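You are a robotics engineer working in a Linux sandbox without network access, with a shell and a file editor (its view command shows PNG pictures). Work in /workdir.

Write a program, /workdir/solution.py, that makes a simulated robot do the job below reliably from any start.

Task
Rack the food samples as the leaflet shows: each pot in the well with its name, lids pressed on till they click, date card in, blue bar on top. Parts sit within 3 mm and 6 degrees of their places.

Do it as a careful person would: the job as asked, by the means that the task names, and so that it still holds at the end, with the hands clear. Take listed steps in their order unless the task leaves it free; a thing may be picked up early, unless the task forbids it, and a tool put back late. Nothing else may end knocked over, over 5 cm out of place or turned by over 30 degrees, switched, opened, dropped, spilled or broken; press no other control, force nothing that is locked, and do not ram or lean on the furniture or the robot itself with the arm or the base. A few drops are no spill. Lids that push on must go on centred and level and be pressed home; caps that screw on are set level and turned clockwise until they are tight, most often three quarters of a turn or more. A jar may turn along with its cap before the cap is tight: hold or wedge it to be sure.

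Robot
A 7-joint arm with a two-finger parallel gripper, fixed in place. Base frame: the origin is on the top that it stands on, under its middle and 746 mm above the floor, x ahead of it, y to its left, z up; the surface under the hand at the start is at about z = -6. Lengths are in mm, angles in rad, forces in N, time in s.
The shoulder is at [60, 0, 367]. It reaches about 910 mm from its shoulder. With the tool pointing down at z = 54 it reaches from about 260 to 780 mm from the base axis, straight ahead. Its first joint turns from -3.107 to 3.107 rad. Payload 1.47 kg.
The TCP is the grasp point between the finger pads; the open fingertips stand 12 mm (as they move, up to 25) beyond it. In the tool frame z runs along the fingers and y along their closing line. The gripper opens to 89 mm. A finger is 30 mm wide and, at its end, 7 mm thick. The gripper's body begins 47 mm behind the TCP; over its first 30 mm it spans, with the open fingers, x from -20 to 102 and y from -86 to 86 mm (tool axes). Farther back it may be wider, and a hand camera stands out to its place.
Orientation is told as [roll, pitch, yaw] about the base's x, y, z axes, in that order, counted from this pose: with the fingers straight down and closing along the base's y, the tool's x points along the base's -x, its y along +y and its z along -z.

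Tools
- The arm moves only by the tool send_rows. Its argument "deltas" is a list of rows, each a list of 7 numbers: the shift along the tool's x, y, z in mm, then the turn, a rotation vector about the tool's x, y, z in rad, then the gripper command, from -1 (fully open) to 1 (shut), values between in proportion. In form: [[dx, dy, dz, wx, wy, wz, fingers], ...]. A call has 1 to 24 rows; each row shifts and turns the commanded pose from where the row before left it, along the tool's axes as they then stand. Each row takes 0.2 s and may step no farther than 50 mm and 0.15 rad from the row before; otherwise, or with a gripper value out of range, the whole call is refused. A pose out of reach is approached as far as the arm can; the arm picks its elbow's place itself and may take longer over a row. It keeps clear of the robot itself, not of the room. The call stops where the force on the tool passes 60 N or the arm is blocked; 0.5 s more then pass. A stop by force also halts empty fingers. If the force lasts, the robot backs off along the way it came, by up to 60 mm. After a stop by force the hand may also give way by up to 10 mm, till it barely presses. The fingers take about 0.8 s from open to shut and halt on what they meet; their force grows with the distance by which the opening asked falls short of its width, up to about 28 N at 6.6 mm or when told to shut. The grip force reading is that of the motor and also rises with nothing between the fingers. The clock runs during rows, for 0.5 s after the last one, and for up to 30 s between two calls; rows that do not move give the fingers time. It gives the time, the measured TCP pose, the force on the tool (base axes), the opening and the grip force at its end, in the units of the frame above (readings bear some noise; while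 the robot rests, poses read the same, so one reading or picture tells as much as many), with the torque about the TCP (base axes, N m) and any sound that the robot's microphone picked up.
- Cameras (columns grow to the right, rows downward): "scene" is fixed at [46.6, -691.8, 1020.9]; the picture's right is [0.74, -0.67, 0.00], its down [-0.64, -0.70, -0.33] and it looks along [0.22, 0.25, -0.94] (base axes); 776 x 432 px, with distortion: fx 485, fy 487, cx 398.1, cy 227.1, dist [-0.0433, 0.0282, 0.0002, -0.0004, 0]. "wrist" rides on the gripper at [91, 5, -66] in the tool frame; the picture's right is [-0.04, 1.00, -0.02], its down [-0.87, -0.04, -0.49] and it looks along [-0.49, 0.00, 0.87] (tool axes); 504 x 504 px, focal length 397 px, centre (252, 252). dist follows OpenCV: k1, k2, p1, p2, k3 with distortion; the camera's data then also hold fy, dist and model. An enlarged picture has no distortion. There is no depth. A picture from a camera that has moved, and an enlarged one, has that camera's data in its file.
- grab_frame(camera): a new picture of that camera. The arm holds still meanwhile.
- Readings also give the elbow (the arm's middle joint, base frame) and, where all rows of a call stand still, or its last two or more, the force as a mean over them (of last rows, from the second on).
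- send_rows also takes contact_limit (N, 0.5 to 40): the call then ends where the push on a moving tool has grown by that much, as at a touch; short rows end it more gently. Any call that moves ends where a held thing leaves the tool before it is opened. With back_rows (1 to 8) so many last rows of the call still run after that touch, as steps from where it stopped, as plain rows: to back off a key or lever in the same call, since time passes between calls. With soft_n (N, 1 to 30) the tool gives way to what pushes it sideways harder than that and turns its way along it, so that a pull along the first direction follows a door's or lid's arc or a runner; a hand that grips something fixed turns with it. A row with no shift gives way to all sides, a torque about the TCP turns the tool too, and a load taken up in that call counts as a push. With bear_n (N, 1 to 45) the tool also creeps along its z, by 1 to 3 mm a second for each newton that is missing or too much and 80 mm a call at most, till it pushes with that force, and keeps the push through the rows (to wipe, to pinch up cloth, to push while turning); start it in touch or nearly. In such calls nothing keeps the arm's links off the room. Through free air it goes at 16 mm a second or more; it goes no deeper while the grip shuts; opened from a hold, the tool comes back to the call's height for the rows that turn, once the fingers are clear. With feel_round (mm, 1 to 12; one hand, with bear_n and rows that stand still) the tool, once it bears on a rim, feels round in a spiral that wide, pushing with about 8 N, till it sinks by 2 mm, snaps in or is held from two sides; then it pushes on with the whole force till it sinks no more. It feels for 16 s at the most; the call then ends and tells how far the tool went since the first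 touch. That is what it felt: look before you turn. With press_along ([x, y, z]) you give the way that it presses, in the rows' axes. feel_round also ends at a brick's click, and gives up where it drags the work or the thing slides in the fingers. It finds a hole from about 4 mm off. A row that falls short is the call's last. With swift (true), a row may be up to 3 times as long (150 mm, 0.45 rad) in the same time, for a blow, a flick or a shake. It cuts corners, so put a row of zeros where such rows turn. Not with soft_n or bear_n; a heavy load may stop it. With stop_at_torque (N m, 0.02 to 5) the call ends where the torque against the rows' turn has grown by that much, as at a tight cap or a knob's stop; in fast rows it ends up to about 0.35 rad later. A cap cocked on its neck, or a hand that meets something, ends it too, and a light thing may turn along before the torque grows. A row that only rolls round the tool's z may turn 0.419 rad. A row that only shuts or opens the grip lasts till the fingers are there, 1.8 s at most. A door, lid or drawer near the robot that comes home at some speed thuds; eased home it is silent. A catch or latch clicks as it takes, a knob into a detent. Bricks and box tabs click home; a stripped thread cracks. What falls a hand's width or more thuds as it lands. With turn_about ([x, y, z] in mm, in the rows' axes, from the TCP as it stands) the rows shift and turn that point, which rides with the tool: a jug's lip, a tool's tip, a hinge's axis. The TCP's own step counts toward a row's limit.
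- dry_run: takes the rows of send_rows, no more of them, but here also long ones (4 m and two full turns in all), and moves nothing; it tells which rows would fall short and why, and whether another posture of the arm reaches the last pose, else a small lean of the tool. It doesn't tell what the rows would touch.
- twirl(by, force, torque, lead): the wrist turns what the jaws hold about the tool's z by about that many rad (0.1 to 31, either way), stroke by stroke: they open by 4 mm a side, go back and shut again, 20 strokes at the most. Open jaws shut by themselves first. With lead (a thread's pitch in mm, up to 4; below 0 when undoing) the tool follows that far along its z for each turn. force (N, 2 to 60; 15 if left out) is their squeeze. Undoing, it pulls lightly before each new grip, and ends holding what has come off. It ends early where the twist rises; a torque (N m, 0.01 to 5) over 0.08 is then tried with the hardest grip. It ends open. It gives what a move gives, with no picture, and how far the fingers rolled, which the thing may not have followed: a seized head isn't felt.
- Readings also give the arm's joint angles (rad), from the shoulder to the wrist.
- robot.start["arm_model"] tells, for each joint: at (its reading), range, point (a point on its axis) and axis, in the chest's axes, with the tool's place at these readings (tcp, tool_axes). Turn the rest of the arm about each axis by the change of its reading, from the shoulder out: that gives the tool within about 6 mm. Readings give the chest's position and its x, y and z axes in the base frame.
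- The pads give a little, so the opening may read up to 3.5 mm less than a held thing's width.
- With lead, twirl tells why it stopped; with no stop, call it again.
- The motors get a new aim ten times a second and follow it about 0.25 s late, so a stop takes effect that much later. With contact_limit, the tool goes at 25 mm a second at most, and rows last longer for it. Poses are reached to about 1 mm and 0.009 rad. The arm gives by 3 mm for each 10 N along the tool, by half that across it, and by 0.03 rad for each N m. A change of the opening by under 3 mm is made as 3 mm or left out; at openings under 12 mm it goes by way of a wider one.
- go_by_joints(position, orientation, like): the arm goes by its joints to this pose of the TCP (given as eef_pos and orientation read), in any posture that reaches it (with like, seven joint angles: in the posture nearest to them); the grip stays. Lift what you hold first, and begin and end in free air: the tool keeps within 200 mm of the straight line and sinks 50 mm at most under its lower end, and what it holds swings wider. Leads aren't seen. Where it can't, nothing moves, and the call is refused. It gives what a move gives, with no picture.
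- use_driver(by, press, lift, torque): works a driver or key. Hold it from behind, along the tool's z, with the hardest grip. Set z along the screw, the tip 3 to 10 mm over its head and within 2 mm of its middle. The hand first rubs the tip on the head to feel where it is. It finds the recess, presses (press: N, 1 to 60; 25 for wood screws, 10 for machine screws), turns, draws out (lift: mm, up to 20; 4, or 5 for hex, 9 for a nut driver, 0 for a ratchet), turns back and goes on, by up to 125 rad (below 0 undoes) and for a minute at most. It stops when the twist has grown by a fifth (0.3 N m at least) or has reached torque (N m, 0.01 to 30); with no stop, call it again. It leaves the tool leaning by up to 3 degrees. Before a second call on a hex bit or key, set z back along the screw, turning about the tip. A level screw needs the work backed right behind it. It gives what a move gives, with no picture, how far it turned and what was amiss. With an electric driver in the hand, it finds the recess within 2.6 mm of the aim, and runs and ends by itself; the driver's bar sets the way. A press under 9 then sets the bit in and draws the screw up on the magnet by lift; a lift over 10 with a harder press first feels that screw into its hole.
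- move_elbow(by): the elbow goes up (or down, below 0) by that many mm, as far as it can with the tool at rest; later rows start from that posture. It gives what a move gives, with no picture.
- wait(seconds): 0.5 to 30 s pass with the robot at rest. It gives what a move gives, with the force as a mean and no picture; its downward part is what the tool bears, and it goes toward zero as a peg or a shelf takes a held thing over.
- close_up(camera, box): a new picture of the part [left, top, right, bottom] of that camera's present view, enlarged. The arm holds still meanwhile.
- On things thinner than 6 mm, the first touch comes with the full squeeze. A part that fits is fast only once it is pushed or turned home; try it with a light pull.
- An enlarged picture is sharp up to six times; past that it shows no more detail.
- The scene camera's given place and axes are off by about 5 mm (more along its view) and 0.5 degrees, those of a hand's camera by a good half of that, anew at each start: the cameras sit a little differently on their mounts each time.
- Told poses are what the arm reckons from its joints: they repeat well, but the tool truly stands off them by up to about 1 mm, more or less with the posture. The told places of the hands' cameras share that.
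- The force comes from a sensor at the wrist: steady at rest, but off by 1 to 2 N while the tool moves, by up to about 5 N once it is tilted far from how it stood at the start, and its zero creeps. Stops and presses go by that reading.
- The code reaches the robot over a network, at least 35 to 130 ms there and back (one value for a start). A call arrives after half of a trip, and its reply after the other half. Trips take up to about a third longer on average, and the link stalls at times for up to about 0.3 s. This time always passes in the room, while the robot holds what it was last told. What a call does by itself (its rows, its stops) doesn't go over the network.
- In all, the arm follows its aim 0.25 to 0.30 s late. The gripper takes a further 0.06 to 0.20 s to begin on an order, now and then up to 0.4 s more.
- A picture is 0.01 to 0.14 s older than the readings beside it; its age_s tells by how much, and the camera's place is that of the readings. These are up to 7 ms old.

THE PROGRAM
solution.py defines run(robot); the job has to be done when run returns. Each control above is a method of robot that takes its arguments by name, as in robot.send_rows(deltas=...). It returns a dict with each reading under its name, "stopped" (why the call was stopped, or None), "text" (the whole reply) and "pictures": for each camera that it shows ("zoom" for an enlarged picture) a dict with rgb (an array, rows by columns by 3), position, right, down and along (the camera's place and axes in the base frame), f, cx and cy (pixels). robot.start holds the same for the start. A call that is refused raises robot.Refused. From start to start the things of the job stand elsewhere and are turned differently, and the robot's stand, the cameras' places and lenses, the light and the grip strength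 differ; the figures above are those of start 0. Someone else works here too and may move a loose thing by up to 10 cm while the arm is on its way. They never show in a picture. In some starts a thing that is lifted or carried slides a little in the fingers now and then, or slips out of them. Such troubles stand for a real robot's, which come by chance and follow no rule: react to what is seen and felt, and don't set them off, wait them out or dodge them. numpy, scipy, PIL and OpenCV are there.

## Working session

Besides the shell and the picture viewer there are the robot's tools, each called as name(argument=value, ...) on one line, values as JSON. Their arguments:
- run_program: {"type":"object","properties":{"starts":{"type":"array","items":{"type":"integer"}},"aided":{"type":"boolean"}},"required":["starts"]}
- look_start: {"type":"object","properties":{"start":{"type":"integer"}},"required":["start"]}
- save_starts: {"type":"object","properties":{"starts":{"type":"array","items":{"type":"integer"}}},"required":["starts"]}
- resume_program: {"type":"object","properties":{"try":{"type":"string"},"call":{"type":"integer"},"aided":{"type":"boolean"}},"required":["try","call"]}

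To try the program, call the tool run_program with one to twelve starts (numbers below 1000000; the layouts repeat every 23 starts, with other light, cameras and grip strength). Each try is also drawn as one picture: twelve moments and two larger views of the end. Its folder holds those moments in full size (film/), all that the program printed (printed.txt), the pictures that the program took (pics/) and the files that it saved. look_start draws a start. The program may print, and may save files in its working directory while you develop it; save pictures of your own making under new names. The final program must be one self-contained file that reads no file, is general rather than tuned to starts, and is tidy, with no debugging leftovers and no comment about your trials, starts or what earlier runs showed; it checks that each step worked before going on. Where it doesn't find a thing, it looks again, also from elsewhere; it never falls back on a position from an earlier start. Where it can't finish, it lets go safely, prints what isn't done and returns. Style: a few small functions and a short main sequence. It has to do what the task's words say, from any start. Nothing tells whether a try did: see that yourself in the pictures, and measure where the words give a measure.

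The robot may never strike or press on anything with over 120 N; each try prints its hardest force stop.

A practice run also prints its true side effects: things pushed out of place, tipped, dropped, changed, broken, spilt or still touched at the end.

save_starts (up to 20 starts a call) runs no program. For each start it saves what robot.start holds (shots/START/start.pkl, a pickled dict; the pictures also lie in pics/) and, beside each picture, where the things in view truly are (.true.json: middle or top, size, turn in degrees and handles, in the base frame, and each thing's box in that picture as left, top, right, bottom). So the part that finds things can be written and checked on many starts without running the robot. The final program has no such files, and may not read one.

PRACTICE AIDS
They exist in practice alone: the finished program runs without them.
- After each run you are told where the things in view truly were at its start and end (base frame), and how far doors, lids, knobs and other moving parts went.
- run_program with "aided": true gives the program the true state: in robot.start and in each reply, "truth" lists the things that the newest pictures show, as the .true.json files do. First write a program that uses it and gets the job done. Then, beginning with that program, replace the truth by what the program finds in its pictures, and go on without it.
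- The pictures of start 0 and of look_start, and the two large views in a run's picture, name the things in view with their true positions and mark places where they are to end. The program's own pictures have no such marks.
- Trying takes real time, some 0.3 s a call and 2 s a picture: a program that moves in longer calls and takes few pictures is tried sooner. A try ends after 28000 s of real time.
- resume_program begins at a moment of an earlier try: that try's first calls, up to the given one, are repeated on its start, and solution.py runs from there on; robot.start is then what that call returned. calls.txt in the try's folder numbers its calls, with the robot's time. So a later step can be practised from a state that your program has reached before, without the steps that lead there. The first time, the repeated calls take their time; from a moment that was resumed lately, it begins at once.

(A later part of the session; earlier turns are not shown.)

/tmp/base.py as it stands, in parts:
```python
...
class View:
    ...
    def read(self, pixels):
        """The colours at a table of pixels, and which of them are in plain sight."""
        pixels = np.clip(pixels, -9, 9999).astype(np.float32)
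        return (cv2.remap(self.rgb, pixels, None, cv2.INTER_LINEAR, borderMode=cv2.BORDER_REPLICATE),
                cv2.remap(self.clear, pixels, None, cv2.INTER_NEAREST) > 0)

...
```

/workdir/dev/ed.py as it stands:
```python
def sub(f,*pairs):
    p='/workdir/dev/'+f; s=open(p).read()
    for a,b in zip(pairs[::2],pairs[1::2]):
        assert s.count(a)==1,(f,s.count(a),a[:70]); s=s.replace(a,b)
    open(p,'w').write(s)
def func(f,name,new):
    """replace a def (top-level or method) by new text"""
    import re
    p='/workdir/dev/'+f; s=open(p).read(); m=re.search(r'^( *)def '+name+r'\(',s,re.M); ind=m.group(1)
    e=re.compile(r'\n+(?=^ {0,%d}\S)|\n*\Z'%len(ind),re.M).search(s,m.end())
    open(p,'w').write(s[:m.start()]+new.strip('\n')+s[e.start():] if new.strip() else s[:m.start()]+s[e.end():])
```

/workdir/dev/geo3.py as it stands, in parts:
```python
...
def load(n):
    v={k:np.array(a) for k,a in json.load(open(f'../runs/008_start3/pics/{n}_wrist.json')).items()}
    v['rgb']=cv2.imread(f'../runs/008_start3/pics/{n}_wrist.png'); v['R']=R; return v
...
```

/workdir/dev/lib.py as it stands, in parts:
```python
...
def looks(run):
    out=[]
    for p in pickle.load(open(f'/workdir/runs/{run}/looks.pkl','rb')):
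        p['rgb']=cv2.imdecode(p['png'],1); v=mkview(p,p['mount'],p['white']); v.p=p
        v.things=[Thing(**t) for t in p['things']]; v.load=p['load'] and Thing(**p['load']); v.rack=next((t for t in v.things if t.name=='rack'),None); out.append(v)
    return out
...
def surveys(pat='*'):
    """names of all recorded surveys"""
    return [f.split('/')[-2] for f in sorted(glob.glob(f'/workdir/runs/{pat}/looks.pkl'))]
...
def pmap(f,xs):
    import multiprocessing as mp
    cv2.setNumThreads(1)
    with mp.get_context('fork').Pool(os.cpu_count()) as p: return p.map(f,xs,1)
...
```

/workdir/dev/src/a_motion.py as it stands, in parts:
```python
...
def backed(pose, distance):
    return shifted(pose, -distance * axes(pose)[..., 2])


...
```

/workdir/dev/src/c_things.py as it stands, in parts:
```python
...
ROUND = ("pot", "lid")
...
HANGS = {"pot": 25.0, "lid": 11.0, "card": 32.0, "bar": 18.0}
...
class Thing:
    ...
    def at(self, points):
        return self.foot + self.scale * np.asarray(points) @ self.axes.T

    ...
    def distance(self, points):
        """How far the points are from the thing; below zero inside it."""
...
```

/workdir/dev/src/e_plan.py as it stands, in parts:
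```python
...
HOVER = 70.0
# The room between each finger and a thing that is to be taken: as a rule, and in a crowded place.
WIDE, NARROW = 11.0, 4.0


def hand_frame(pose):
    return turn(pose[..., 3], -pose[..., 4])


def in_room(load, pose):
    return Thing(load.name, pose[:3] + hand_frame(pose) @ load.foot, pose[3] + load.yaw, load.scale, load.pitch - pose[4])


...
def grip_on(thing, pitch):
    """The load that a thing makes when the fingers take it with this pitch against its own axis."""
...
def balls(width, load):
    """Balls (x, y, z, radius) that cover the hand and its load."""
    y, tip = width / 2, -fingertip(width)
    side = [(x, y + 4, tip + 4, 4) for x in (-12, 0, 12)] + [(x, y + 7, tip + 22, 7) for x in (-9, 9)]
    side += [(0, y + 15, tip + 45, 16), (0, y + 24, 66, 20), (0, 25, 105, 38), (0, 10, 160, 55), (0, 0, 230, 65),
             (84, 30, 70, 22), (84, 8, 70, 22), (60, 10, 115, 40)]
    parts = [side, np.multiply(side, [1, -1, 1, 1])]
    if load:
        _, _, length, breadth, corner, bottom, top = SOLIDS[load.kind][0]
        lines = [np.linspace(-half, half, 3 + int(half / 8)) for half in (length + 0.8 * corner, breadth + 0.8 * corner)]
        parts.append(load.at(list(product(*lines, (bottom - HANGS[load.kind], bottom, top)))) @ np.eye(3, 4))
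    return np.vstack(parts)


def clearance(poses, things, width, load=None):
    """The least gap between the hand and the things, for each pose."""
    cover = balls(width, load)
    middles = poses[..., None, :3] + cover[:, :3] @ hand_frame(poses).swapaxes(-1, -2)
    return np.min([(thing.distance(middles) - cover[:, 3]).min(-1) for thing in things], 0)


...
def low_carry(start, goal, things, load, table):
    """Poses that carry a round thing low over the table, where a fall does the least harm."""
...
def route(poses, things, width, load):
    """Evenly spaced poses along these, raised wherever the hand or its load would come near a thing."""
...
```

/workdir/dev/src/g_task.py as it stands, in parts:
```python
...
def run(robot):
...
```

```bash
cd /workdir/dev; grep -h -B12 "moved card stand" ../runs/038_start114/log.txt | cut -c1-130 | grep -E "#|moved" | head; grep -E "^    #1(6[4-9]|7[0-4]) " ../runs/039_start114/log.txt | cut -c1-150; ls ../runs/039_start114; sed -n 168,171p ../runs/039_start114/calls.txt | cut -c1-300; cat dbg.py | head -70
```

```text
    #172 send 1  t301 [292.0 -305.6 51.5] [0.0 1.0 -2.35] F[-0.0 -3.0 -2.0] w56.4/0 q[-1.2 1.3 -0.3 1.5 -2.1 -1.4 0.2]  
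    #173 send 5  t303 [250.5 -346.6 89.7] [0.01 1.0 -2.35] F[-1.0 -3.0 -2.0] w56.4/0 q[-1.3 1.3 -0.3 1.4 -2.2 -1.5 0.3]  
    #174 send 1  t304 [250.6 -346.4 89.5] [0.0 1.0 -2.35] F[-0.0 -3.0 -2.0] w56.4/0 q[-1.3 1.3 -0.3 1.4 -2.2 -1.5 0.3]  
    #175 send 1  t305 [250.4 -347.1 89.6] [0.0 1.0 -2.35] F[-1.0 -3.0 -2.0] w66.4/0 q[-1.3 1.3 -0.3 1.4 -2.2 -1.5 0.3]  
    #176 send 20  t310 [300.9 -296.6 117.2] [0.0 0.0 1.83] F[-0.0 0.0 -0.0] w66.4/0 q[-0.2 0.8 -1.0 2.1 -2.2 -0.8 2.7]  
    #177 send 1  t311 [300.9 -296.5 117.3] [0.0 0.0 1.83] F[-0.0 0.0 -0.0] w66.4/0 q[-0.2 0.8 -1.0 2.1 -2.2 -0.8 2.7]  
      moved custard sample pot [848.0, -306.0, 20.0] [301.0, -296.0, 20.0] tilt 0
      moved date card [443.0, -298.0, 53.0] [397.0, -300.0, 53.0] tilt 2
      moved card stand [443.0, -296.0, 3.0] [396.0, -298.0, 3.0] tilt 0
    #165 send 1  t289 [839.3 -296.8 51.4] [0.0 1.0 2.36] F[-1.0 -3.0 -2.0] w43.6/11 q[0.0 1.7 -1.0 0.8 0.3 0.1 0.9]  
    #166 send 5  t291 [838.3 -296.9 85.8] [0.0 1.0 2.36] F[-1.0 -3.0 -3.0] w43.6/10 q[0.1 1.6 -0.9 0.9 0.3 0.1 0.8]  
    #167 send 24  t296 [470.9 -247.3 126.6] [-0.0 1.0 -2.63] F[-1.0 -4.0 -3.0] w43.6/10 q[-0.6 1.0 -0.5 1.9 -1.5 -1.4 0.3]  
    #168 send 11  t299 [291.4 -306.4 86.2] [-0.0 1.0 -2.36] F[-1.0 -3.0 -3.0] w43.6/11 q[-1.2 1.2 -0.4 1.6 -2.1 -1.5 0.2]  
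    #169 send 17 {'contact_limit': 4.0} t303 [292.4 -306.5 51.0] [0.0 1.0 -2.36] F[-1.0 -3.0 -2.0] w43.6/11 q[-1.2 1.3 -0.3 1.5 -2.1 -1.5 0.2]  STOP s
    #170 send 1  t305 [292.5 -306.5 50.9] [0.0 1.0 -2.36] F[-0.0 -3.0 -2.0] w56.4/0 q[-1.2 1.3 -0.3 1.5 -2.1 -1.5 0.2]  
    #171 send 5  t306 [250.8 -348.3 89.2] [0.0 1.0 -2.36] F[-1.0 -3.0 -2.0] w56.4/0 q[-1.3 1.3 -0.3 1.4 -2.2 -1.5 0.3]  
    #172 send 1  t307 [250.4 -348.7 89.0] [0.0 1.0 -2.36] F[-1.0 -3.0 -2.0] w56.4/0 q[-1.3 1.3 -0.3 1.3 -2.2 -1.5 0.3]  
    #173 send 1  t309 [250.4 -348.7 88.8] [0.0 1.0 -2.36] F[-0.0 -3.0 -2.0] w66.4/0 q[-1.3 1.3 -0.3 1.3 -2.2 -1.5 0.3]  
    #174 send 18  t313 [299.5 -439.7 345.4] [0.0 0.0 2.07] F[0.0 1.0 -0.0] w66.4/0 q[-0.6 0.8 -1.0 1.1 -2.5 -1.5 2.7]  
calls.txt
film
film.png
log.txt
looks.pkl
pics
printed.txt
solution.py
168 299.2 s send_rows
169 303.3 s send_rows
170 304.8 s send_rows
171 306.5 s send_rows


# ======== DEV ONLY
import pickle, sys as _sys, time as _time, traceback
np.set_printoptions(suppress=True, precision=2, linewidth=220)
_log = open('log.txt', 'w'); _S = dict(truth=[], pics=[], known=[], n=0, bench=None)
def L(*a):
    print(*a, file=_log); _log.flush()
def _f(a, n=1): return str(np.round(np.asarray(a, float), n).tolist()).replace(', ', ' ')
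_KEY = {'card': 'date', 'rack': 'rack', 'stand': 'stand', 'bar': 'bar', 'lid': 'lid', 'leaflet': 'leaf'}
def _err(t):
    c = t.at([0, -2, 44.4] if t.kind == 'rack' else [0, 0, max(b[6] for b in SOLIDS[t.kind]) / 2])
    ts = [u for u in _S['truth'] if _KEY.get(t.name, t.name) in u['name']]
    if not ts: return '-'
    u = min(ts, key=lambda u: np.linalg.norm(c - u['centre']))
    return f"err{_f((c - u['centre']) @ turn(t.yaw))} tilt {np.degrees(t.pitch):.1f}/{np.degrees(t.roll):.1f} true {u.get('tilt')}" + (f" dyaw {np.degrees(wrap(4 * (t.yaw - np.radians(u['yaw']))) / 4):.1f}" if t.kind not in ('pot', 'lid') else '')
class _Robot:
    def __init__(s, r): s.r = r; s.start = r.start; s.Refused = r.Refused
    def __getattr__(s, name):
        def call(**k):
            r = getattr(s.r, name)(**k); _S['n'] += 1
            if name == 'grab_frame':
                _S['truth'] = r.get('truth', [])
                for t in _S['truth']:
                    old = [u for u in _S['known'] if u['name'] == t['name']]
                    o = min(old, key=lambda u: np.linalg.norm(np.subtract(u['centre'], t['centre'])), default=None)
                    d = o and np.linalg.norm(np.subtract(o['centre'], t['centre']))
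                    if o is None or ('lid' in t['name'] and d > 4): _S['known'].append(dict(t))
                    else:
                        if d > 3: L('      moved', t['name'], o['centre'], t['centre'], 'tilt', t.get('tilt'))
                        o.update(t)
            elif 'eef_pos' in r:
                if r.get('heard'): _S['F'] = r['ft_force']
                if r.get('heard') not in (None, 'snap'): L('!! HEARD', r['heard'])
                o = {a: b for a, b in k.items() if a in ('contact_limit', 'bear_n', 'feel_round', 'soft_n')}
                L(f"    #{_S['n']} {name[:4]} {len(k.get('deltas', []))} {o or ''} t{r['time']:.0f} {_f(r['eef_pos'])} {_f(r['orientation'], 2)} F{_f(r['ft_force'], 0)} w{r['opening']}/{r['grasp_force']:.0f} q{_f(r['joint angles'])}", r.get('heard') or '', ('STOP ' + r['stopped'][:170]) if r['stopped'] else '')
            return r
        return call
def _wrap(name, post=None):
    fn = globals()[name]
    def inner(*a, **k):
        L(name, *[x.name for x in a if isinstance(x, Thing)])
        if name in ('line_up', 'recognise', 'shows_seated') and _S['pics']: _S['pics'][-1]['tag'] = name
        try: out = fn(*a, **k)
        except Trouble as e:
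            L('!! TROUBLE in', name, e); raise
        if post: post(out, *a)
        return out
    globals()[name] = inner
for _n in ('search', 'approach', 'reach_round', 'take', 'release', 'set_down', 'insert', 'recover', 'bring'): _wrap(_n)
_wrap('press', lambda o, b, *a: L('  -> pressed', _S.get('F')))
_wrap('survey', lambda o, b: L('  ', [(t.name, _f(t.foot[:2], 0), getattr(t, 'score', 0)) for t in b.things]))
_wrap('calibrate', lambda o, *a: L('  cal', _err(o[0]), round(o[0].scale, 3), _f(o[1]), round(o[2], 2)))
_wrap('recognise', lambda o, b, t, *a: L('  ->', o and _err(t)))
_wrap('lower', lambda o, b, p, *a: L('  -> above', round(b.arm.at[2] - p[2], 1)))
_wrap('is_home', lambda o, b, _, p: L('  -> home', o, round(b.arm.at[2] - p[2], 1)))
_wrap('plan_grasp', lambda o, *a: L('  ->', _f(o[1], 2), 'stretch', round(stretch(o[1])), 'spin', round(spin(o[1]), 1), 'regrasp' if o[2] is None else ''))
_wrap('line_up', lambda o, b, *a: L('  -> load', b.load.name, _f(b.load.foot), _err(in_room(b.load, b.arm.pose))))
_wrap('shows_seated')
_refine = refine
def refine(thing, views, *a, **k):
    o = _refine(thing, views, *a, **k)
    L('      refine', thing.name, 'd', _f(thing.local(o[0].foot)), f'm {o[1]:.2f}', _err(o[0]))
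    return o
_look = Bench.look
def _look2(b):
    v = _look(b); cp = lambda t: t and dict(name=t.name, foot=t.foot.copy(), yaw=t.yaw, scale=t.scale, pitch=t.pitch, roll=t.roll)
    p = dict(v.picture, at=b.arm.at, axes=b.arm.axes, pose=b.arm.pose, opening=b.arm.reply['opening'], truth=_S['truth'], mount=b.mount, white=b.white, load=cp(b.load), things=[cp(t) for t in b.things], tag=_sys._getframe(1).f_code.co_name, call=_S['n'])
    p['png'] = cv2.imencode('.png', p.pop('rgb'))[1]; _S['pics'].append(p); L(f"    look {len(_S['pics']) - 1} #{_S['n']}")
    return v
```

```bash
cd /workdir/dev; grep -H "moved card stand" ../runs/0{29,34,35,36,37,38,39}_*/log.txt | cut -c9-130; cat lib.py | head -60
```

```text
029_start84/log.txt:      moved card stand [544.0, 63.0, 10.0] [715.0, 333.0, 10.0] tilt 0
029_start86/log.txt:      moved card stand [582.0, 202.0, 2.0] [580.0, 205.0, 2.0] tilt 0
034_start90/log.txt:      moved card stand [284.0, -517.0, 10.0] [305.0, -428.0, 10.0] tilt 0
034_start91/log.txt:      moved card stand [443.0, -296.0, 3.0] [405.0, -305.0, 3.0] tilt 0
036_start104/log.txt:      moved card stand [357.0, 520.0, 11.0] [340.0, 514.0, 11.0] tilt 0
037_start109/log.txt:      moved card stand [582.0, 202.0, 2.0] [563.0, 220.0, 2.0] tilt 0
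037_start113/log.txt:      moved card stand [284.0, -517.0, 10.0] [301.0, -439.0, 10.0] tilt 0
037_start113/log.txt:      moved card stand [301.0, -439.0, 10.0] [323.0, -322.0, 10.0] tilt 0
038_start114/log.txt:      moved card stand [443.0, -296.0, 3.0] [396.0, -298.0, 3.0] tilt 0
039_start114/log.txt:      moved card stand [443.0, -296.0, 3.0] [395.0, -300.0, 3.0] tilt 0
039_start127/log.txt:      moved card stand [357.0, 520.0, 11.0] [329.0, 511.0, 11.0] tilt 0
import glob, pickle, time, sys, os
exec(''.join(open(f).read() for f in sorted(glob.glob('/workdir/dev/src/*.py'))))
np.set_printoptions(suppress=True, precision=2, linewidth=200)
def mkview(p, mount=np.zeros(6), white=1.0):
    v = View(dict(p, tcp=p['at']), p['axes'], p['opening'], mount, white); v.tag = p.get('tag'); return v
def datasets(pat='01[01]_*'):
    for f in sorted(glob.glob(f'/workdir/runs/{pat}/views.pkl')):
        yield (f.split('/')[-2],) + pickle.load(open(f, 'rb'))
def calibrated():
    cal=pickle.load(open('/workdir/dev/cal.pkl','rb'))
    for name,pics,known in datasets():
        foot,yaw,s,m=cal[name]; rack=Thing('rack',foot,yaw,s); w=white_of(mkview(pics[1],m),rack)
        yield name,[mkview(p,m,w) for p in pics],known,rack
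ROBOT=Thing('robot',np.zeros(3))
def overlay(v,things,W=200,out=330,gain=1.3):
    c=v.project(things[0].at([0,0,SOLIDS[things[0].kind][0][6]/2])); k=out/W
    im=cv2.warpAffine(np.clip(v.rgb*gain,0,255).astype(np.uint8),np.c_[np.eye(2)*k,out/2-k*c],(out,out),flags=cv2.INTER_CUBIC)
    for t,col in zip(things,[(0,255,255),(255,0,255),(255,255,0)]):
        for sh,_ in outlines(t,v):
            for p in (v.project(t.outline(sh)[0])-c)*k+out/2: cv2.circle(im,tuple(np.clip(p*4,-9999,9999).round().astype(int).tolist()),4,col,-1,cv2.LINE_AA,2)
    return im
def sheet(ims,cols=5):
    ims=list(ims)
    while len(ims)%cols: ims.append(ims[0]*0)
    cv2.imwrite('/workdir/dev/m.png',np.vstack([np.hstack(ims[i:i+cols]) for i in range(0,len(ims),cols)])[...,::-1])
def looks(run):
    out=[]
    for p in pickle.load(open(f'/workdir/runs/{run}/looks.pkl','rb')):
        p['rgb']=cv2.imdecode(p['png'],1); v=mkview(p,p['mount'],p['white']); v.p=p
        v.things=[Thing(**t) for t in p['things']]; v.load=p['load'] and Thing(**p['load']); v.rack=next((t for t in v.things if t.name=='rack'),None); out.append(v)
    return out
def true_of(v,t):
    key={'card':'date'}.get(t.name,t.name); h=max(b[6] for b in SOLIDS[t.kind])/2
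    u=min((u for u in v.p['truth'] if key in u['name']),key=lambda u:np.linalg.norm(t.at([0,0,h])-u['centre']))
    return Thing(t.name,np.array(u['centre'])-h*t.scale*UP,t.yaw,t.scale),u
def draw(v,things,hid=(),k=2,gain=1.4):
    im=cv2.resize(np.clip(v.rgb*gain,0,255).astype(np.uint8),None,fx=k,fy=k,interpolation=cv2.INTER_CUBIC)
    for t,col in zip(things,[(0,255,255),(255,0,255),(255,255,0)]):
        for sh,_ in outlines(t,v):
            P=t.at(sh[0]); P=P[in_sight(P,v,hid)]
            for p in (v.project(P)+.5)*k-.5: cv2.circle(im,tuple(np.clip(p*4,-9999,9999).round().astype(int).tolist()),7,col,-1,cv2.LINE_AA,2)
    return im
def surveys(pat='*'):
    """names of all recorded surveys"""
    return [f.split('/')[-2] for f in sorted(glob.glob(f'/workdir/runs/{pat}/looks.pkl'))]
def survey_of(run):
    L=looks(run); i=([i for i,v in enumerate(L) if len(v.things)>14]+[len(L)])[0]
    T={}
    for v in L[:i]:
        for u in v.p['truth']: T[(u['name'],*u['centre'])]=u
    V=[v for v in L[:i] if v.rack][:6]
    return V,V[0].rack,list(T.values())
def off(t,T):
    return min((np.linalg.norm(t.foot[:2]-u['centre'][:2]) for u in T if {'card':'date'}.get(t.name,t.name) in u['name']),default=999)
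def pmap(f,xs):
    import multiprocessing as mp
    cv2.setNumThreads(1)
    with mp.get_context('fork').Pool(os.cpu_count()) as p: return p.map(f,xs,1)
def close_looks(run,kinds,mark='take '):
    """(index, view, thing, true foot) for the look before each take"""grep: ../runs/035_*/log.txt: No such file or directory
```

```bash
cd /workdir/dev
cat > t40.py <<'E'
from lib import *
L=lambda *a:0
V=looks('039_start127')
a,b=V[42],V[43]
things=b.things; load=b.load; rack=b.rack
start=a.p['pose'].copy(); start[2]=45.2; goal=b.p['pose']
print(start,goal,load.foot)
print([(t.name,t.foot.round()) for t in things if t.name in('card','stand','leaflet','wall')])
poses=low_carry(start,goal,things,load,rack.foot[2])
path=route(poses,things,45,load)
card=[t for t in things if t.name=='card']; stand=[t for t in things if t.name=='stand']
for p in path: print(p, in_room(load,p).foot.round(), round(clearance(p,card,45,load)), round(clearance(p,card,45)), round(clearance(p,stand,45,load)), round(clearance(p,things,45,load)))
E
python3 t40.py
```

```text
[496.1  540.2   45.2    0.78   0.  ] [241.1  316.1  103.8    0.01  -0.  ] [  0.     0.   -25.59]
[('leaflet', array([217., 556.,  -2.])), ('wall', array([217., 556.,  -2.])), ('stand', array([358., 520.,  -2.])), ('card', array([358., 520.,   2.]))]
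[496.1  540.2   45.2    0.78   0.  ] [496. 540.  20.] 72 72 74 51
[481.98 527.09  45.2    0.74   0.  ] [482. 527.  20.] 56 56 58 47
[468.36 513.46  45.2    0.7    0.  ] [468. 513.  20.] 40 40 42 40
[455.19 499.51  44.77   0.66   0.  ] [455. 500.  19.] 25 25 27 25
[446.57 482.27  54.77   0.61   0.  ] [447. 482.  29.] 20 20 25 20
[432.58 469.39  54.77   0.57   0.  ] [433. 469.  29.] 13 13 25 13
[415.34 460.77  54.77   0.54   0.  ] [415. 461.  29.] 10 10 23 10
[398.1  452.15  54.77   0.51   0.  ] [398. 452.  29.] 13 13 26 13
[380.87 443.53  44.77   0.49  -0.  ] [381. 444.  19.] 14 14 26 14
[363.63 434.92  44.77   0.46  -0.  ] [364. 435.  19.] 17 17 30 17
[346.39 426.3   44.77   0.43  -0.  ] [346. 426.  19.] 24 24 35 24
[328.35 421.11  44.77   0.41  -0.  ] [328. 421.  19.] 23 23 36 20
[309.08 421.11  44.77   0.4   -0.  ] [309. 421.  19.] 19 19 40 19
[289.8  421.12  44.77   0.39  -0.  ] [290. 421.  19.] 15 15 50 15
[270.53 421.12  44.77   0.39  -0.  ] [270. 421.  19.] 11 11 64 11
[251.26 421.12  44.77   0.38  -0.  ] [251. 421.  19.] 15 15 74 15
[236.11 411.17  44.77   0.36  -0.  ] [236. 411.  19.] 31 31 78 17
[226.06 397.91  48.67   0.33  -0.  ] [226. 398.  23.] 49 49 88 11
[226.07 385.65  63.55   0.29  -0.  ] [226. 386.  38.] 65 65 106 12
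[229.09 375.09  79.15   0.24  -0.  ] [229. 375.  54.] 81 81 125 10
[233.87 365.53 105.18   0.2   -0.  ] [234. 366.  80.] 103 103 139 15
[236.09 350.76 113.21   0.14  -0.  ] [236. 351.  88.] 122 122 152 17
[236.09 331.5  113.8    0.08  -0.  ] [236. 331.  88.] 143 143 167 15
[241.1  316.1  113.8    0.01  -0.  ] [241. 316.  88.] 161 161 177 17
[241.1  316.1  103.8    0.01  -0.  ] [241. 316.  78.] 157 157 173 7
```

```bash
cd /workdir/dev; for r in 029_start84 034_start90 037_start113 037_start109 036_start104; do echo == $r; grep -E "^    #|moved card stand|^bring|^press|^    look" ../runs/$r/log.txt | grep -v "send 1 " | grep -B6 -A1 "moved card stand" | sed -E 's/\.0\b//g; s/^ +//' | cut -c1-120; done
```

```text
== 029_start84
#201 send 3  t358 [578.2 380.6 92] [0 0.01 -2.09] F[-4 -3 12] w0/22 q[0.6 0.9 0.1 1.4 -0.1 0.8 -0.4]  
#202 send 3  t359 [578.3 380.6 91.9] [0 0.01 -2.09] F[-4 -4 14] w0/22 q[0.6 0.9 0.1 1.4 -0.1 0.8 -0.4]  
#203 send 3  t361 [578.4 380.6 91.8] [0 0.01 -2.09] F[-5 -5 19] w0/22 q[0.6 0.9 0.1 1.4 -0.1 0.8 -0.4]  
#204 send 3  t362 [578.5 380.4 91.4] [0 0.01 -2.09] F[-5 -5 21] w0/22 q[0.6 0.9 0.1 1.4 -0.1 0.8 -0.4]  
#205 send 3  t363 [578.1 380.2 90.6] [0 0.01 -2.09] F[-5 -5 23] w0/23 q[0.6 0.9 0.1 1.4 -0.1 0.8 -0.4] snap 
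#207 send 8  t366 [573.7 378.7 166.6] [-0 0.01 -2.09] F[-0 -0 0] w0/23 q[0.5 0.7 0.1 1.4 -0.1 0.9 -0.4]  
moved card stand [544, 63, 10] [715, 333, 10] tilt 0
look 39 #209
== 034_start90
#185 send 6  t308 [153.6 -624.4 93.3] [-0 0 1.84] F[-0 0 0] w68.4/0 q[-1.2 0.9 -0.3 1.5 0.3 0.8 -0.3]  
look 34 #187
#189 send 13 {'contact_limit': 8} t313 [154.6 -623.5 24.3] [-0 0 1.84] F[0 0 0] w68.4/0 q[-1.2 1 -0.3 1.4 0.4 0.7 -0.3] 
#191 send 4  t316 [154.3 -624.3 45.3] [-0 0 1.84] F[0 0 -0] w45.6/20 q[-1.2 1 -0.3 1.5 0.4 0.8 -0.3]  
#192 send 24  t322 [187.7 -288.8 125.2] [0 0.01 1.62] F[-0 -0 -0] w45.6/19 q[-0.5 -0 -0.6 2.8 -0.1 0.4 0.4]  
#193 send 3  t323 [153.3 -273 105.1] [0 0 1.48] F[-0 0 0] w45.6/19 q[-0.6 -0 -0.7 2.9 -0.1 0.3 0.5]  
moved card stand [284, -517, 10] [305, -428, 10] tilt 0
look 35 #195
== 037_start113
look 42 #194
#196 send 13 {'contact_limit': 8} t317 [153 -623.7 25.1] [-0 0 1.83] F[0 -0 -1] w68.9/0 q[-1.5 1 0.1 1.4 -0.1 0.7 -0.1] 
look 43 #198
#200 send 3  t321 [153.2 -623.9 45.4] [-0 -0 1.83] F[0 0 -1] w46/16 q[-1.5 1 0.1 1.5 -0.1 0.7 -0.1]  
#201 send 24  t326 [187.6 -287.8 126.6] [-0 -0 1.62] F[0 0 -0] w46/16 q[-1.2 -0 0.1 2.8 0 0.4 0.4]  
#202 send 3  t327 [153.2 -272.9 106.9] [-0 -0 1.48] F[0 -0 -0] w46/16 q[-1.3 -0 0 2.9 0 0.3 0.4]  
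moved card stand [284, -517, 10] [301, -439, 10] tilt 0
look 44 #204
--
look 47 #226
#228 send 12 {'contact_limit': 8} t366 [124.9 -710.2 25.5] [0 0.09 1.57] F[0 -0 -1] w69.3/0 q[-1.4 1.3 -0.1 1 0.1 0.8 0.
look 48 #230
#232 send 3  t369 [124.4 -709.6 46.4] [0 0.09 1.57] F[0 -0 -1] w46/16 q[-1.4 1.2 -0.1 1 0.1 0.8 0.1]  
#233 send 24  t375 [222.2 -323.8 63.6] [0 0.1 1.72] F[0 -1 -1] w46/17 q[-1 0.3 -0.1 2.7 0 0.1 0.3]  
#234 send 6  t377 [147.7 -329.6 109] [0 0.1 1.48] F[1 -0 -1] w46/17 q[-1 0.1 -0.3 2.8 -0.1 0.2 0.4]  
moved card stand [301, -439, 10] [323, -322, 10] tilt 0
look 49 #236
== 037_start109
look 61 #285
#287 send 13 {'contact_limit': 8} t468 [626 -175.8 16.3] [-0 -0 2.88] F[0 -0 -0] w68.4/0 q[-0.2 0.9 -0.1 1.6 0.2 0.6 -0.
look 62 #289
#291 send 3  t472 [626.5 -176.4 37.2] [-0 -0 2.88] F[0 0 -0] w45.6/18 q[-0.2 0.9 -0.1 1.7 0.2 0.6 -0.2]  
#292 send 24  t478 [628.2 75.3 37.9] [0 -0 2.74] F[0 0 -0] w45.6/18 q[0.3 0.8 -0.1 1.8 0.2 0.6 0.4]  
#293 send 19  t482 [376.6 118.1 98.5] [0 -0 2.56] F[0 -0 -0] w45.6/18 q[0.7 0.1 -0.3 2.7 0.1 0.3 0.8]  
moved card stand [582, 202, 2] [563, 220, 2] tilt 0
look 63 #295
== 036_start104
#167 go_b 0  t276 [381.1 396.5 344.8] [0 -0 -2.25] F[-0 -0 0] w67.5/0 q[0.9 0.1 0 1.8 -0 1.2 0]  
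#168 send 11  t280 [497 541.1 95.9] [0 0 -2.35] F[-0 0 0] w67.5/0 q[0.9 1.1 0 1 -0 1 0.1]  
look 32 #170
#172 send 13 {'contact_limit': 8} t286 [496.6 540.3 24.2] [0 0 -2.35] F[-0 0 0] w67.5/0 q[0.9 1.3 0 0.9 -0 0.9 0.1]  
#174 send 4  t289 [496.6 540.5 45.5] [0 0 -2.35] F[0 -0 0] w45.1/17 q[0.9 1.2 0 1 -0 1 0.1]  
#175 send 24  t294 [240.6 319.6 115] [-0 -0 3.13] F[-0 0 0] w45.1/16 q[1.3 0.1 -0.2 2.6 0.1 0.4 1]  
moved card stand [357, 520, 11] [340, 514, 11] tilt 0
look 33 #178
```

```bash
cd /workdir/dev; ls ../runs/039_start127/film; python3 - <<'E'
from PIL import Image
import glob
fs=sorted(glob.glob('../runs/039_start127/film/*.png'))
print([Image.open(f).size for f in fs][:3])
E
```

```text
00_0s.png
01_30s.png
02_72s.png
03_93s.png
04_138s.png
05_177s.png
06_226s.png
07_282s.png
08_356s.png
09_416s.png
10_513s.png
11_627s.png
[(640, 400), (640, 400), (640, 400)]
```

View /workdir/runs/039_start127/film.png

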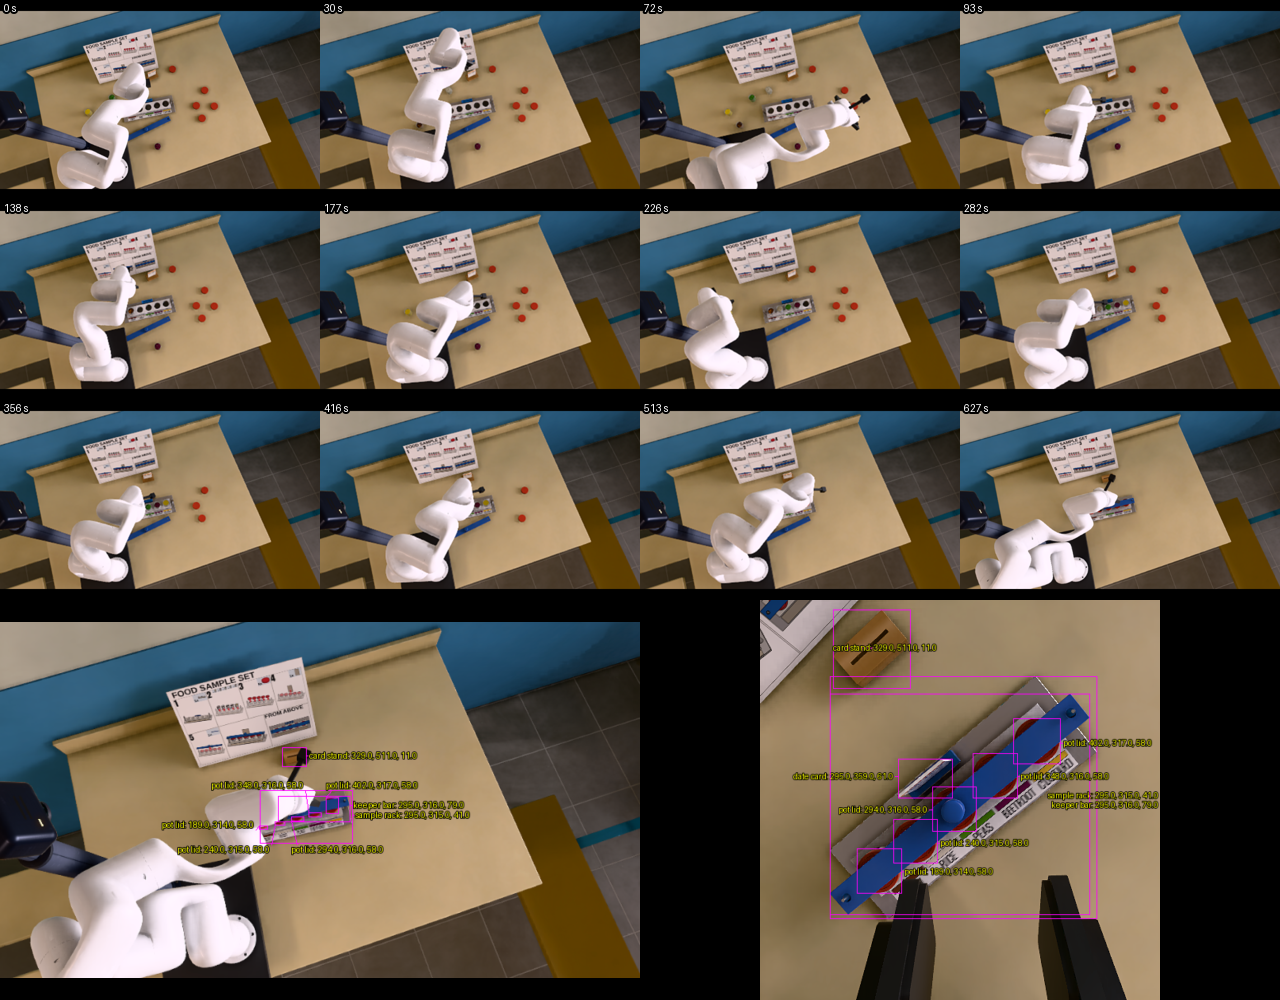

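```bash
cd /workdir/dev; cat > t41.py <<'E'
from lib import *
import re
def one(run):
    out=[]
    P=pickle.load(open(f'/workdir/runs/{run}/looks.pkl','rb'))
    txt=open(f'/workdir/runs/{run}/log.txt').read()
    hits=[int(m) for m in re.findall(r'moved card stand.*\n(?:.*moved.*\n)*\s+look (\d+)',txt)]
    for i in range(1,len(P)):
        a,b=P[i-1],P[i]
        if not b['load'] or a['load']: continue
        load=Thing(**b['load'])
        if load.kind not in ROUND: continue
        things=[Thing(**t) for t in b['things']]; rack=[t for t in things if t.name=='rack'][0]
        start=a['pose'].copy()
        if a['tag']!='is_in_place': start=backed(start,-HOVER)
        start[2]+=HANGS[load.kind]+10
        w=b['opening']
        path=route(low_carry(start,b['pose'],things,load,rack.foot[2]),things,w,load)
        path=np.vstack([np.linspace(p,q,5)[:-1] for p,q in zip(path,path[1:])])
        card=[t for t in things if t.name=='card']
        c=clearance(path,card,w,load); k=np.argmin(c)
        if c[k]<30 or i in hits:
            pts=card[0].at([[x,0,110] for x in np.linspace(-28,28,9)])
            loc=np.vstack([(pts-p[:3])@hand_frame(p) for p in path]); m=np.abs(loc[:,0])<20
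            side=loc[m][np.argmin(np.abs(loc[m][:,1]))] if m.any() else None
            cam=loc[np.argmin(np.linalg.norm(loc[:,:2]-[91,0],axis=1))]
            out.append((c[k],f"{run[:3]}_{run[9:]} {i} {load.name} c{c[k]:.0f} w{w:.0f} side {side.round() if side is not None else ''} cam {cam.round()} {'HIT' if i in hits else ''}"))
    return out
R=sum(pmap(one,surveys('03[4-9]_*')+surveys('029_*')),[])
for c,l in sorted(R)[:45]: print(l)
print([l for c,l in sorted(R)[45:] if 'HIT' in l], len(R))
E
python3 t41.py
```

```text
039_130 49 lid c8 w48 side [ 15. -55.   6.] cam [88.  2. 36.] 
036_100 53 lid c9 w46 side [-19.  71.  52.] cam [58. 92. 52.] 
029_80 42 lid c9 w50 side [-18.  51.   7.] cam [ -0.  64. -18.] 
038_122 35 lid c9 w45 side [ 19.  28. -41.] cam [90. -3. -6.] 
034_98 37 lid c9 w49 side [ 18. -42. -21.] cam [94. -5. 29.] 
036_94 52 lid c10 w50 side [20. 58. 29.] cam [83. 33. 32.] 
037_113 44 lid c10 w46 side [18. 62. 42.] cam [98. 11. 32.] HIT
029_80 24 beetroot c10 w43 side [ 19.  40. -15.] cam [ 88.  -0. -11.] 
036_98 38 lid c10 w48 side [-18. -54.   9.] cam [113.  -4.  28.] 
034_90 35 lid c10 w46 side [17. 62. 42.] cam [99. 10. 32.] HIT
039_127 43 lid c10 w45 side [19. 72. 50.] cam [110.  56.  60.] HIT
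029_41 38 lid c10 w51 side [ 19. -48. -15.] cam [89.  2.  5.] 
038_110 54 lid c10 w50 side [ 20. -61.  45.] cam [54. -2. 45.] 
037_109 68 lid c10 w46 side [17. 70. 51.] cam [103.  46.  42.] 
037_113 49 lid c10 w46 side [16. 62.  9.] cam [100.  16.  31.] HIT
029_80 27 custard c10 w42 side [ 20.  32. -32.] cam [ 93.   1. -17.] 
039_133 55 lid c10 w52 side [ 19. -48. -15.] cam [89.  2.  5.] 
038_122 40 lid c10 w44 side [-16. -70.  49.] cam [ 82. -81.  59.] 
029_86 31 lid c10 w45 side [16. 71. 51.] cam [97. 51. 41.] HIT
036_105 69 lid c10 w52 side [-18.  70.  36.] cam [64. 80. 46.] 
037_103 58 lid c10 w50 side [-18.  53.   7.] cam [ -3.  63. -14.] 
037_110 42 lid c10 w50 side [19. 64. 45.] cam [61. -7. 35.] 
039_131 56 lid c10 w52 side [-18. -75.  72.] cam [121. -13.  -7.] 
037_107 60 lid c10 w47 side [ 19. -64.  22.] cam [ 70. -47.  46.] 
034_98 33 lid c11 w49 side [-18. -38. -34.] cam [134. -10.  63.] 
037_104 35 lid c11 w45 side [19. 71. 39.] cam [108.  57.  59.] 
029_41 42 lid c11 w50 side [ 19. -71.  25.] cam [57. -2. 35.] 
037_103 39 custard c11 w42 side [ 19. -33. -32.] cam [ 58.  -6. -12.] 
038_123 65 lid c11 w46 side [-20.  70.  50.] cam [57. 92. 42.] 
039_133 60 lid c11 w50 side [ 20. -62.  39.] cam [55. -1. 45.] 
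029_86 35 lid c11 w46 side [18. 71. 51.] cam [102.  44.  41.] 
036_104 33 lid c11 w45 side [-18.  72.  49.] cam [109.  54.  49.] HIT
029_87 34 lid c11 w51 side [20. 51. -5.] cam [73. -7. 15.] 
038_116 54 lid c11 w48 side [-19.  66.  36.] cam [26. 74. 29.] 
039_132 44 lid c11 w46 side [19. 69. 51.] cam [106.  32.  31.] 
039_132 39 lid c11 w46 side [18. 72. 51.] cam [97. 47. 41.] 
034_96 25 beetroot c11 w42 side [-18.  51.   4.] cam [64. 65. 24.] 
036_99 36 lid c11 w44 side [-18. -73.  50.] cam [ 85. -81.  60.] 
037_110 37 lid c11 w52 side [ 18. -47. -15.] cam [83.  5. 10.] 
038_120 62 lid c11 w52 side [ 18. -50.  -3.] cam [90.  1. 11.] 
034_93 30 custard c11 w41 side [ 19.  40. -14.] cam [90.  2. 11.] 
039_128 63 lid c11 w51 side [-14.  80.  55.] cam [19. 83. 55.] 
036_99 32 lid c11 w44 side [-17. -70.  50.] cam [ 70. -94.  60.] 
038_110 49 lid c11 w52 side [ 19. -46. -15.] cam [91.  2. 10.] 
037_104 40 lid c12 w44 side [16. 87. 59.] cam [96. 61. 59.] 
['037_109 63 lid c152 w46 side [  1. 264.  61.] cam [138. 181.  -2.] HIT'] 177
```

```bash
cd /workdir/dev; cat > t42.py <<'E'
from lib import *
V=looks('039_start114')
a=[v for v in V if v.p['call']==164][0]
things=[t for t in a.things if t.name!='custard']; pot=[t for t in a.things if t.name=='custard'][0]; rack=a.rack
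load=grip_on(pot,1.0)
start=np.r_[838.3,-296.9,85.8,2.36-np.pi,1.0]; goal=np.r_[291.4,-306.4,86.2,np.pi-2.36,1.0]
path=route(low_carry(start,goal,things,load,rack.foot[2]),things,43.6,load)
card=[t for t in things if t.name=='card']; stand=[t for t in things if t.name=='stand']
pts=card[0].at([[x,0,110] for x in (-28,28)])
for i,p in enumerate(path[14:33]): print(i+14,p, round(clearance(p,card,43.6,load)), round(clearance(p,stand,43.6,load)), ((pts-p[:3])@hand_frame(p)).round().ravel())
E
python3 t42.py
```

```text
14 [ 643.85 -260.51   96.52    0.01    1.  ] 27 113 [ -80.  -29.  153. -112.  -38.  202.]
15 [ 624.54 -261.73   96.52    0.06    1.  ] 19 109 [ -70.  -20.  137. -102.  -26.  187.]
16 [ 605.96 -265.68   96.52    0.1     1.  ] 16 103 [-60. -11. 122. -93. -15. 172.]
17 [ 588.22 -272.8    96.52    0.14    1.  ] 17 99 [-51.  -1. 107. -83.  -2. 157.]
18 [ 568.76 -273.4   106.52    0.19    1.  ] 19 80 [-49.   1.  85. -81.   3. 135.]
19 [ 549.3  -273.98  106.52    0.24    1.  ] 18 60 [-38.   2.  69. -70.   6. 119.]
20 [ 529.84 -274.55  106.52    0.28    1.  ] 17 40 [-28.   0.  53. -60.   8. 103.]
21 [ 514.59 -266.47  126.52    0.34    1.  ] 32 34 [-38.  -9.  32. -70.   2.  82.]
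22 [ 497.35 -257.86  126.52    0.41    1.  ] 19 26 [-32. -21.  22. -63.  -6.  71.]
23 [ 479.72 -249.59  126.52    0.47    1.  ] 12 22 [-26. -34.  13. -57. -16.  61.]
24 [ 462.1  -241.29  126.52    0.53    1.  ] 12 24 [-21. -48.   6. -51. -27.  52.]
25 [ 443.43 -238.02  126.52    0.58    1.  ] 14 27 [-15. -60.  -4. -44. -36.  42.]
26 [ 424.08 -238.92  126.52    0.62    1.  ] 15 29 [ -8. -70. -16. -36. -44.  29.]
27 [ 406.8  -247.9   126.52    0.64    1.  ] 12 25 [  2. -74. -30. -27. -46.  14.]
28 [ 387.53 -249.03  126.52    0.68    1.  ] 17 26 [  9. -86. -41. -19. -56.   2.]
29 [ 368.91 -252.73  116.52    0.71    1.  ] 23 25 [ 25. -96. -48.  -2. -65.  -5.]
30 [ 352.5  -262.87   96.52    0.72    1.  ] 34 25 [  51. -100.  -52.   24.  -69.   -9.]
31 [ 335.85 -269.79   86.52    0.74    1.  ] 46 32 [  68. -108.  -59.   41.  -75.  -17.]
32 [ 318.51 -278.65   86.52    0.76    1.  ] 59 45 [  77. -115.  -73.   50.  -81.  -32.]
```

```bash
cd /workdir/dev; cp -r src /tmp/src_039; python3 - <<'E'
from ed import *
sub('src/e_plan.py','(0, y + 24, 66, 20)','(0, y + 24, tip + 72, 22)',
'''    return np.min([(thing.distance(middles) - cover[:, 3]).min(-1) for thing in things], 0)
''','''    berths = BERTHS if load else {}
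    return np.min([(thing.distance(middles) - cover[:, 3]).min(-1) - berths.get(thing.kind, 0) for thing in things], 0)
''','''WIDE, NARROW = 11.0, 4.0
''','''WIDE, NARROW = 11.0, 4.0
# The further room that a carrying hand gives to tall, light things.
BERTHS = {"card": 22.0, "leaflet": 15.0}
''')
E
cat > t43.py <<'E'
from lib import *
import re
def one(run):
    out=[]
    P=pickle.load(open(f'/workdir/runs/{run}/looks.pkl','rb'))
    for i in range(1,len(P)):
        a,b=P[i-1],P[i]
        if not b['load'] or a['load']: continue
        load=Thing(**b['load'])
        if load.kind not in ROUND: continue
        things=[Thing(**t) for t in b['things']]; rack=[t for t in things if t.name=='rack'][0]
        start=a['pose'].copy()
        if a['tag']!='is_in_place': start=backed(start,-HOVER)
        start[2]+=HANGS[load.kind]+10
        w=b['opening']; r=[]
        for B in ({},{"card": 22.0, "leaflet": 15.0}):
            BERTHS.clear(); BERTHS.update(B)
            path=route(low_carry(start,b['pose'],things,load,rack.foot[2]),things,w,load)
            h=np.array([in_room(load,p).foot[2]-rack.foot[2] for p in path])
            BERTHS.clear()
            r+= [h.mean(),h.max(),np.sum(h>45),clearance(path,[t for t in things if t.name=='card'],w,load).min(),clearance(path,[t for t in things if t.name=='leaflet'],w,load).min()]
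        out.append((run,i,load.name,r))
    return out
R=sum(pmap(one,surveys('03[89]_*')),[])
A=np.array([r[3] for r in R]); print(A.mean(0),A.min(0),A.max(0))
for r in R:
    if min(r[3][8:])<20 or r[3][6]>r[3][1]+25: print(r[:3],np.round(r[3]))
E
python3 t43.py
```

```text
[ 51.07  94.59   9.65  76.71 106.21  57.49 101.65  11.14  81.79 109.51] [32.18 72.65  6.    9.59  9.73 33.53 72.65  6.   28.82 14.91] [ 99.86 155.    39.   262.95 231.47 142.08 180.56  41.   262.95 231.47]
('038_start110', 49, 'lid') [ 68. 111.  23.  13.  46.  96. 161.  28.  35.  64.]
('038_start110', 54, 'lid') [ 72. 107.  39.  10.  76. 132. 161.  41.  33. 122.]
('038_start110', 61, 'lid') [ 65. 103.   8.  14.  29.  96. 135.  12.  32.  34.]
('038_start114', 21, 'rice') [64. 87. 13. 77. 11. 69. 87. 18. 79. 16.]
('038_start116', 35, 'custard') [ 49.  83.  12.  12.  44.  81. 165.  17.  33.  44.]
('038_start116', 54, 'lid') [ 63.  97.  12.  11.  99.  88. 125.  15.  32. 117.]
('038_start117', 36, 'custard') [ 59.  85.  14.  24.  44.  95. 160.  15.  33.  44.]
('038_start118', 39, 'beetroot') [ 51.  95.   9.  22.  42.  81. 160.  13.  34.  42.]
('038_start118', 45, 'custard') [ 62.  84.  11.  16.  45. 122. 165.  15.  35.  57.]
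('038_start119', 30, 'beetroot') [ 49.  81.  17.  13.  24.  87. 155.  33.  32.  24.]
('038_start119', 34, 'custard') [ 47.  84.  13.  12.  28.  74. 165.  21.  34.  28.]
('038_start120', 33, 'beetroot') [ 61.  96.  10.  16.  36. 109. 175.  15.  37.  36.]
('038_start120', 37, 'custard') [ 54.  95.  14.  18.  33.  87. 175.  18.  35.  33.]
('038_start120', 62, 'lid') [ 84. 104.  36.  11.  33. 123. 166.  39.  34.  68.]
('038_start121', 29, 'beetroot') [ 47.  95.  10.  14.  79.  77. 179.  14.  38.  83.]
('038_start121', 41, 'lid') [ 65. 121.  23.  14.  29.  90. 161.  27.  33.  49.]
('038_start122', 35, 'lid') [ 52. 121.  16.  10.  68.  70. 151.  22.  36.  70.]
('039_start114', 21, 'rice') [64. 88. 13. 77. 12. 69. 88. 19. 79. 17.]
('039_start126', 31, 'beetroot') [ 58. 117.  11.  15.  11.  93. 181.  20.  36.  29.]
('039_start130', 49, 'lid') [ 52.  93.  20.  10.  29.  75. 131.  24.  32.  36.]
('039_start130', 59, 'lid') [ 60.  94.  18.  12.  85.  86. 131.  20.  32.  96.]
('039_start133', 55, 'lid') [ 67. 111.  23.  10.  46.  97. 161.  28.  35.  69.]
('039_start133', 60, 'lid') [ 72. 100.  39.  10.  73. 131. 163.  41.  33. 120.]
('039_start133', 67, 'lid') [ 66. 105.   9.  16.  28.  96. 140.  12.  32.  28.]
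('039_start134', 29, 'beetroot') [ 61.  92.  10.  19.  15. 125. 179.  16.  37.  15.]
('039_start135', 35, 'custard') [ 54.  87.   9.  14.  38. 115. 175.  15.  35.  38.]
```

```bash
cd /workdir/dev; python3 - <<'E'
from PIL import Image
a=Image.open('../runs/039_start127/film/02_72s.png').crop((360,160,480,260)).resize((600,500),Image.BICUBIC)
b=Image.open('../runs/039_start127/film/11_627s.png').crop((230,120,350,220)).resize((600,500),Image.BICUBIC)
m=Image.new('RGB',(1200,500)); m.paste(a,(0,0)); m.paste(b,(600,0)); m.save('m.png')
E
```

```text
(no output)
```

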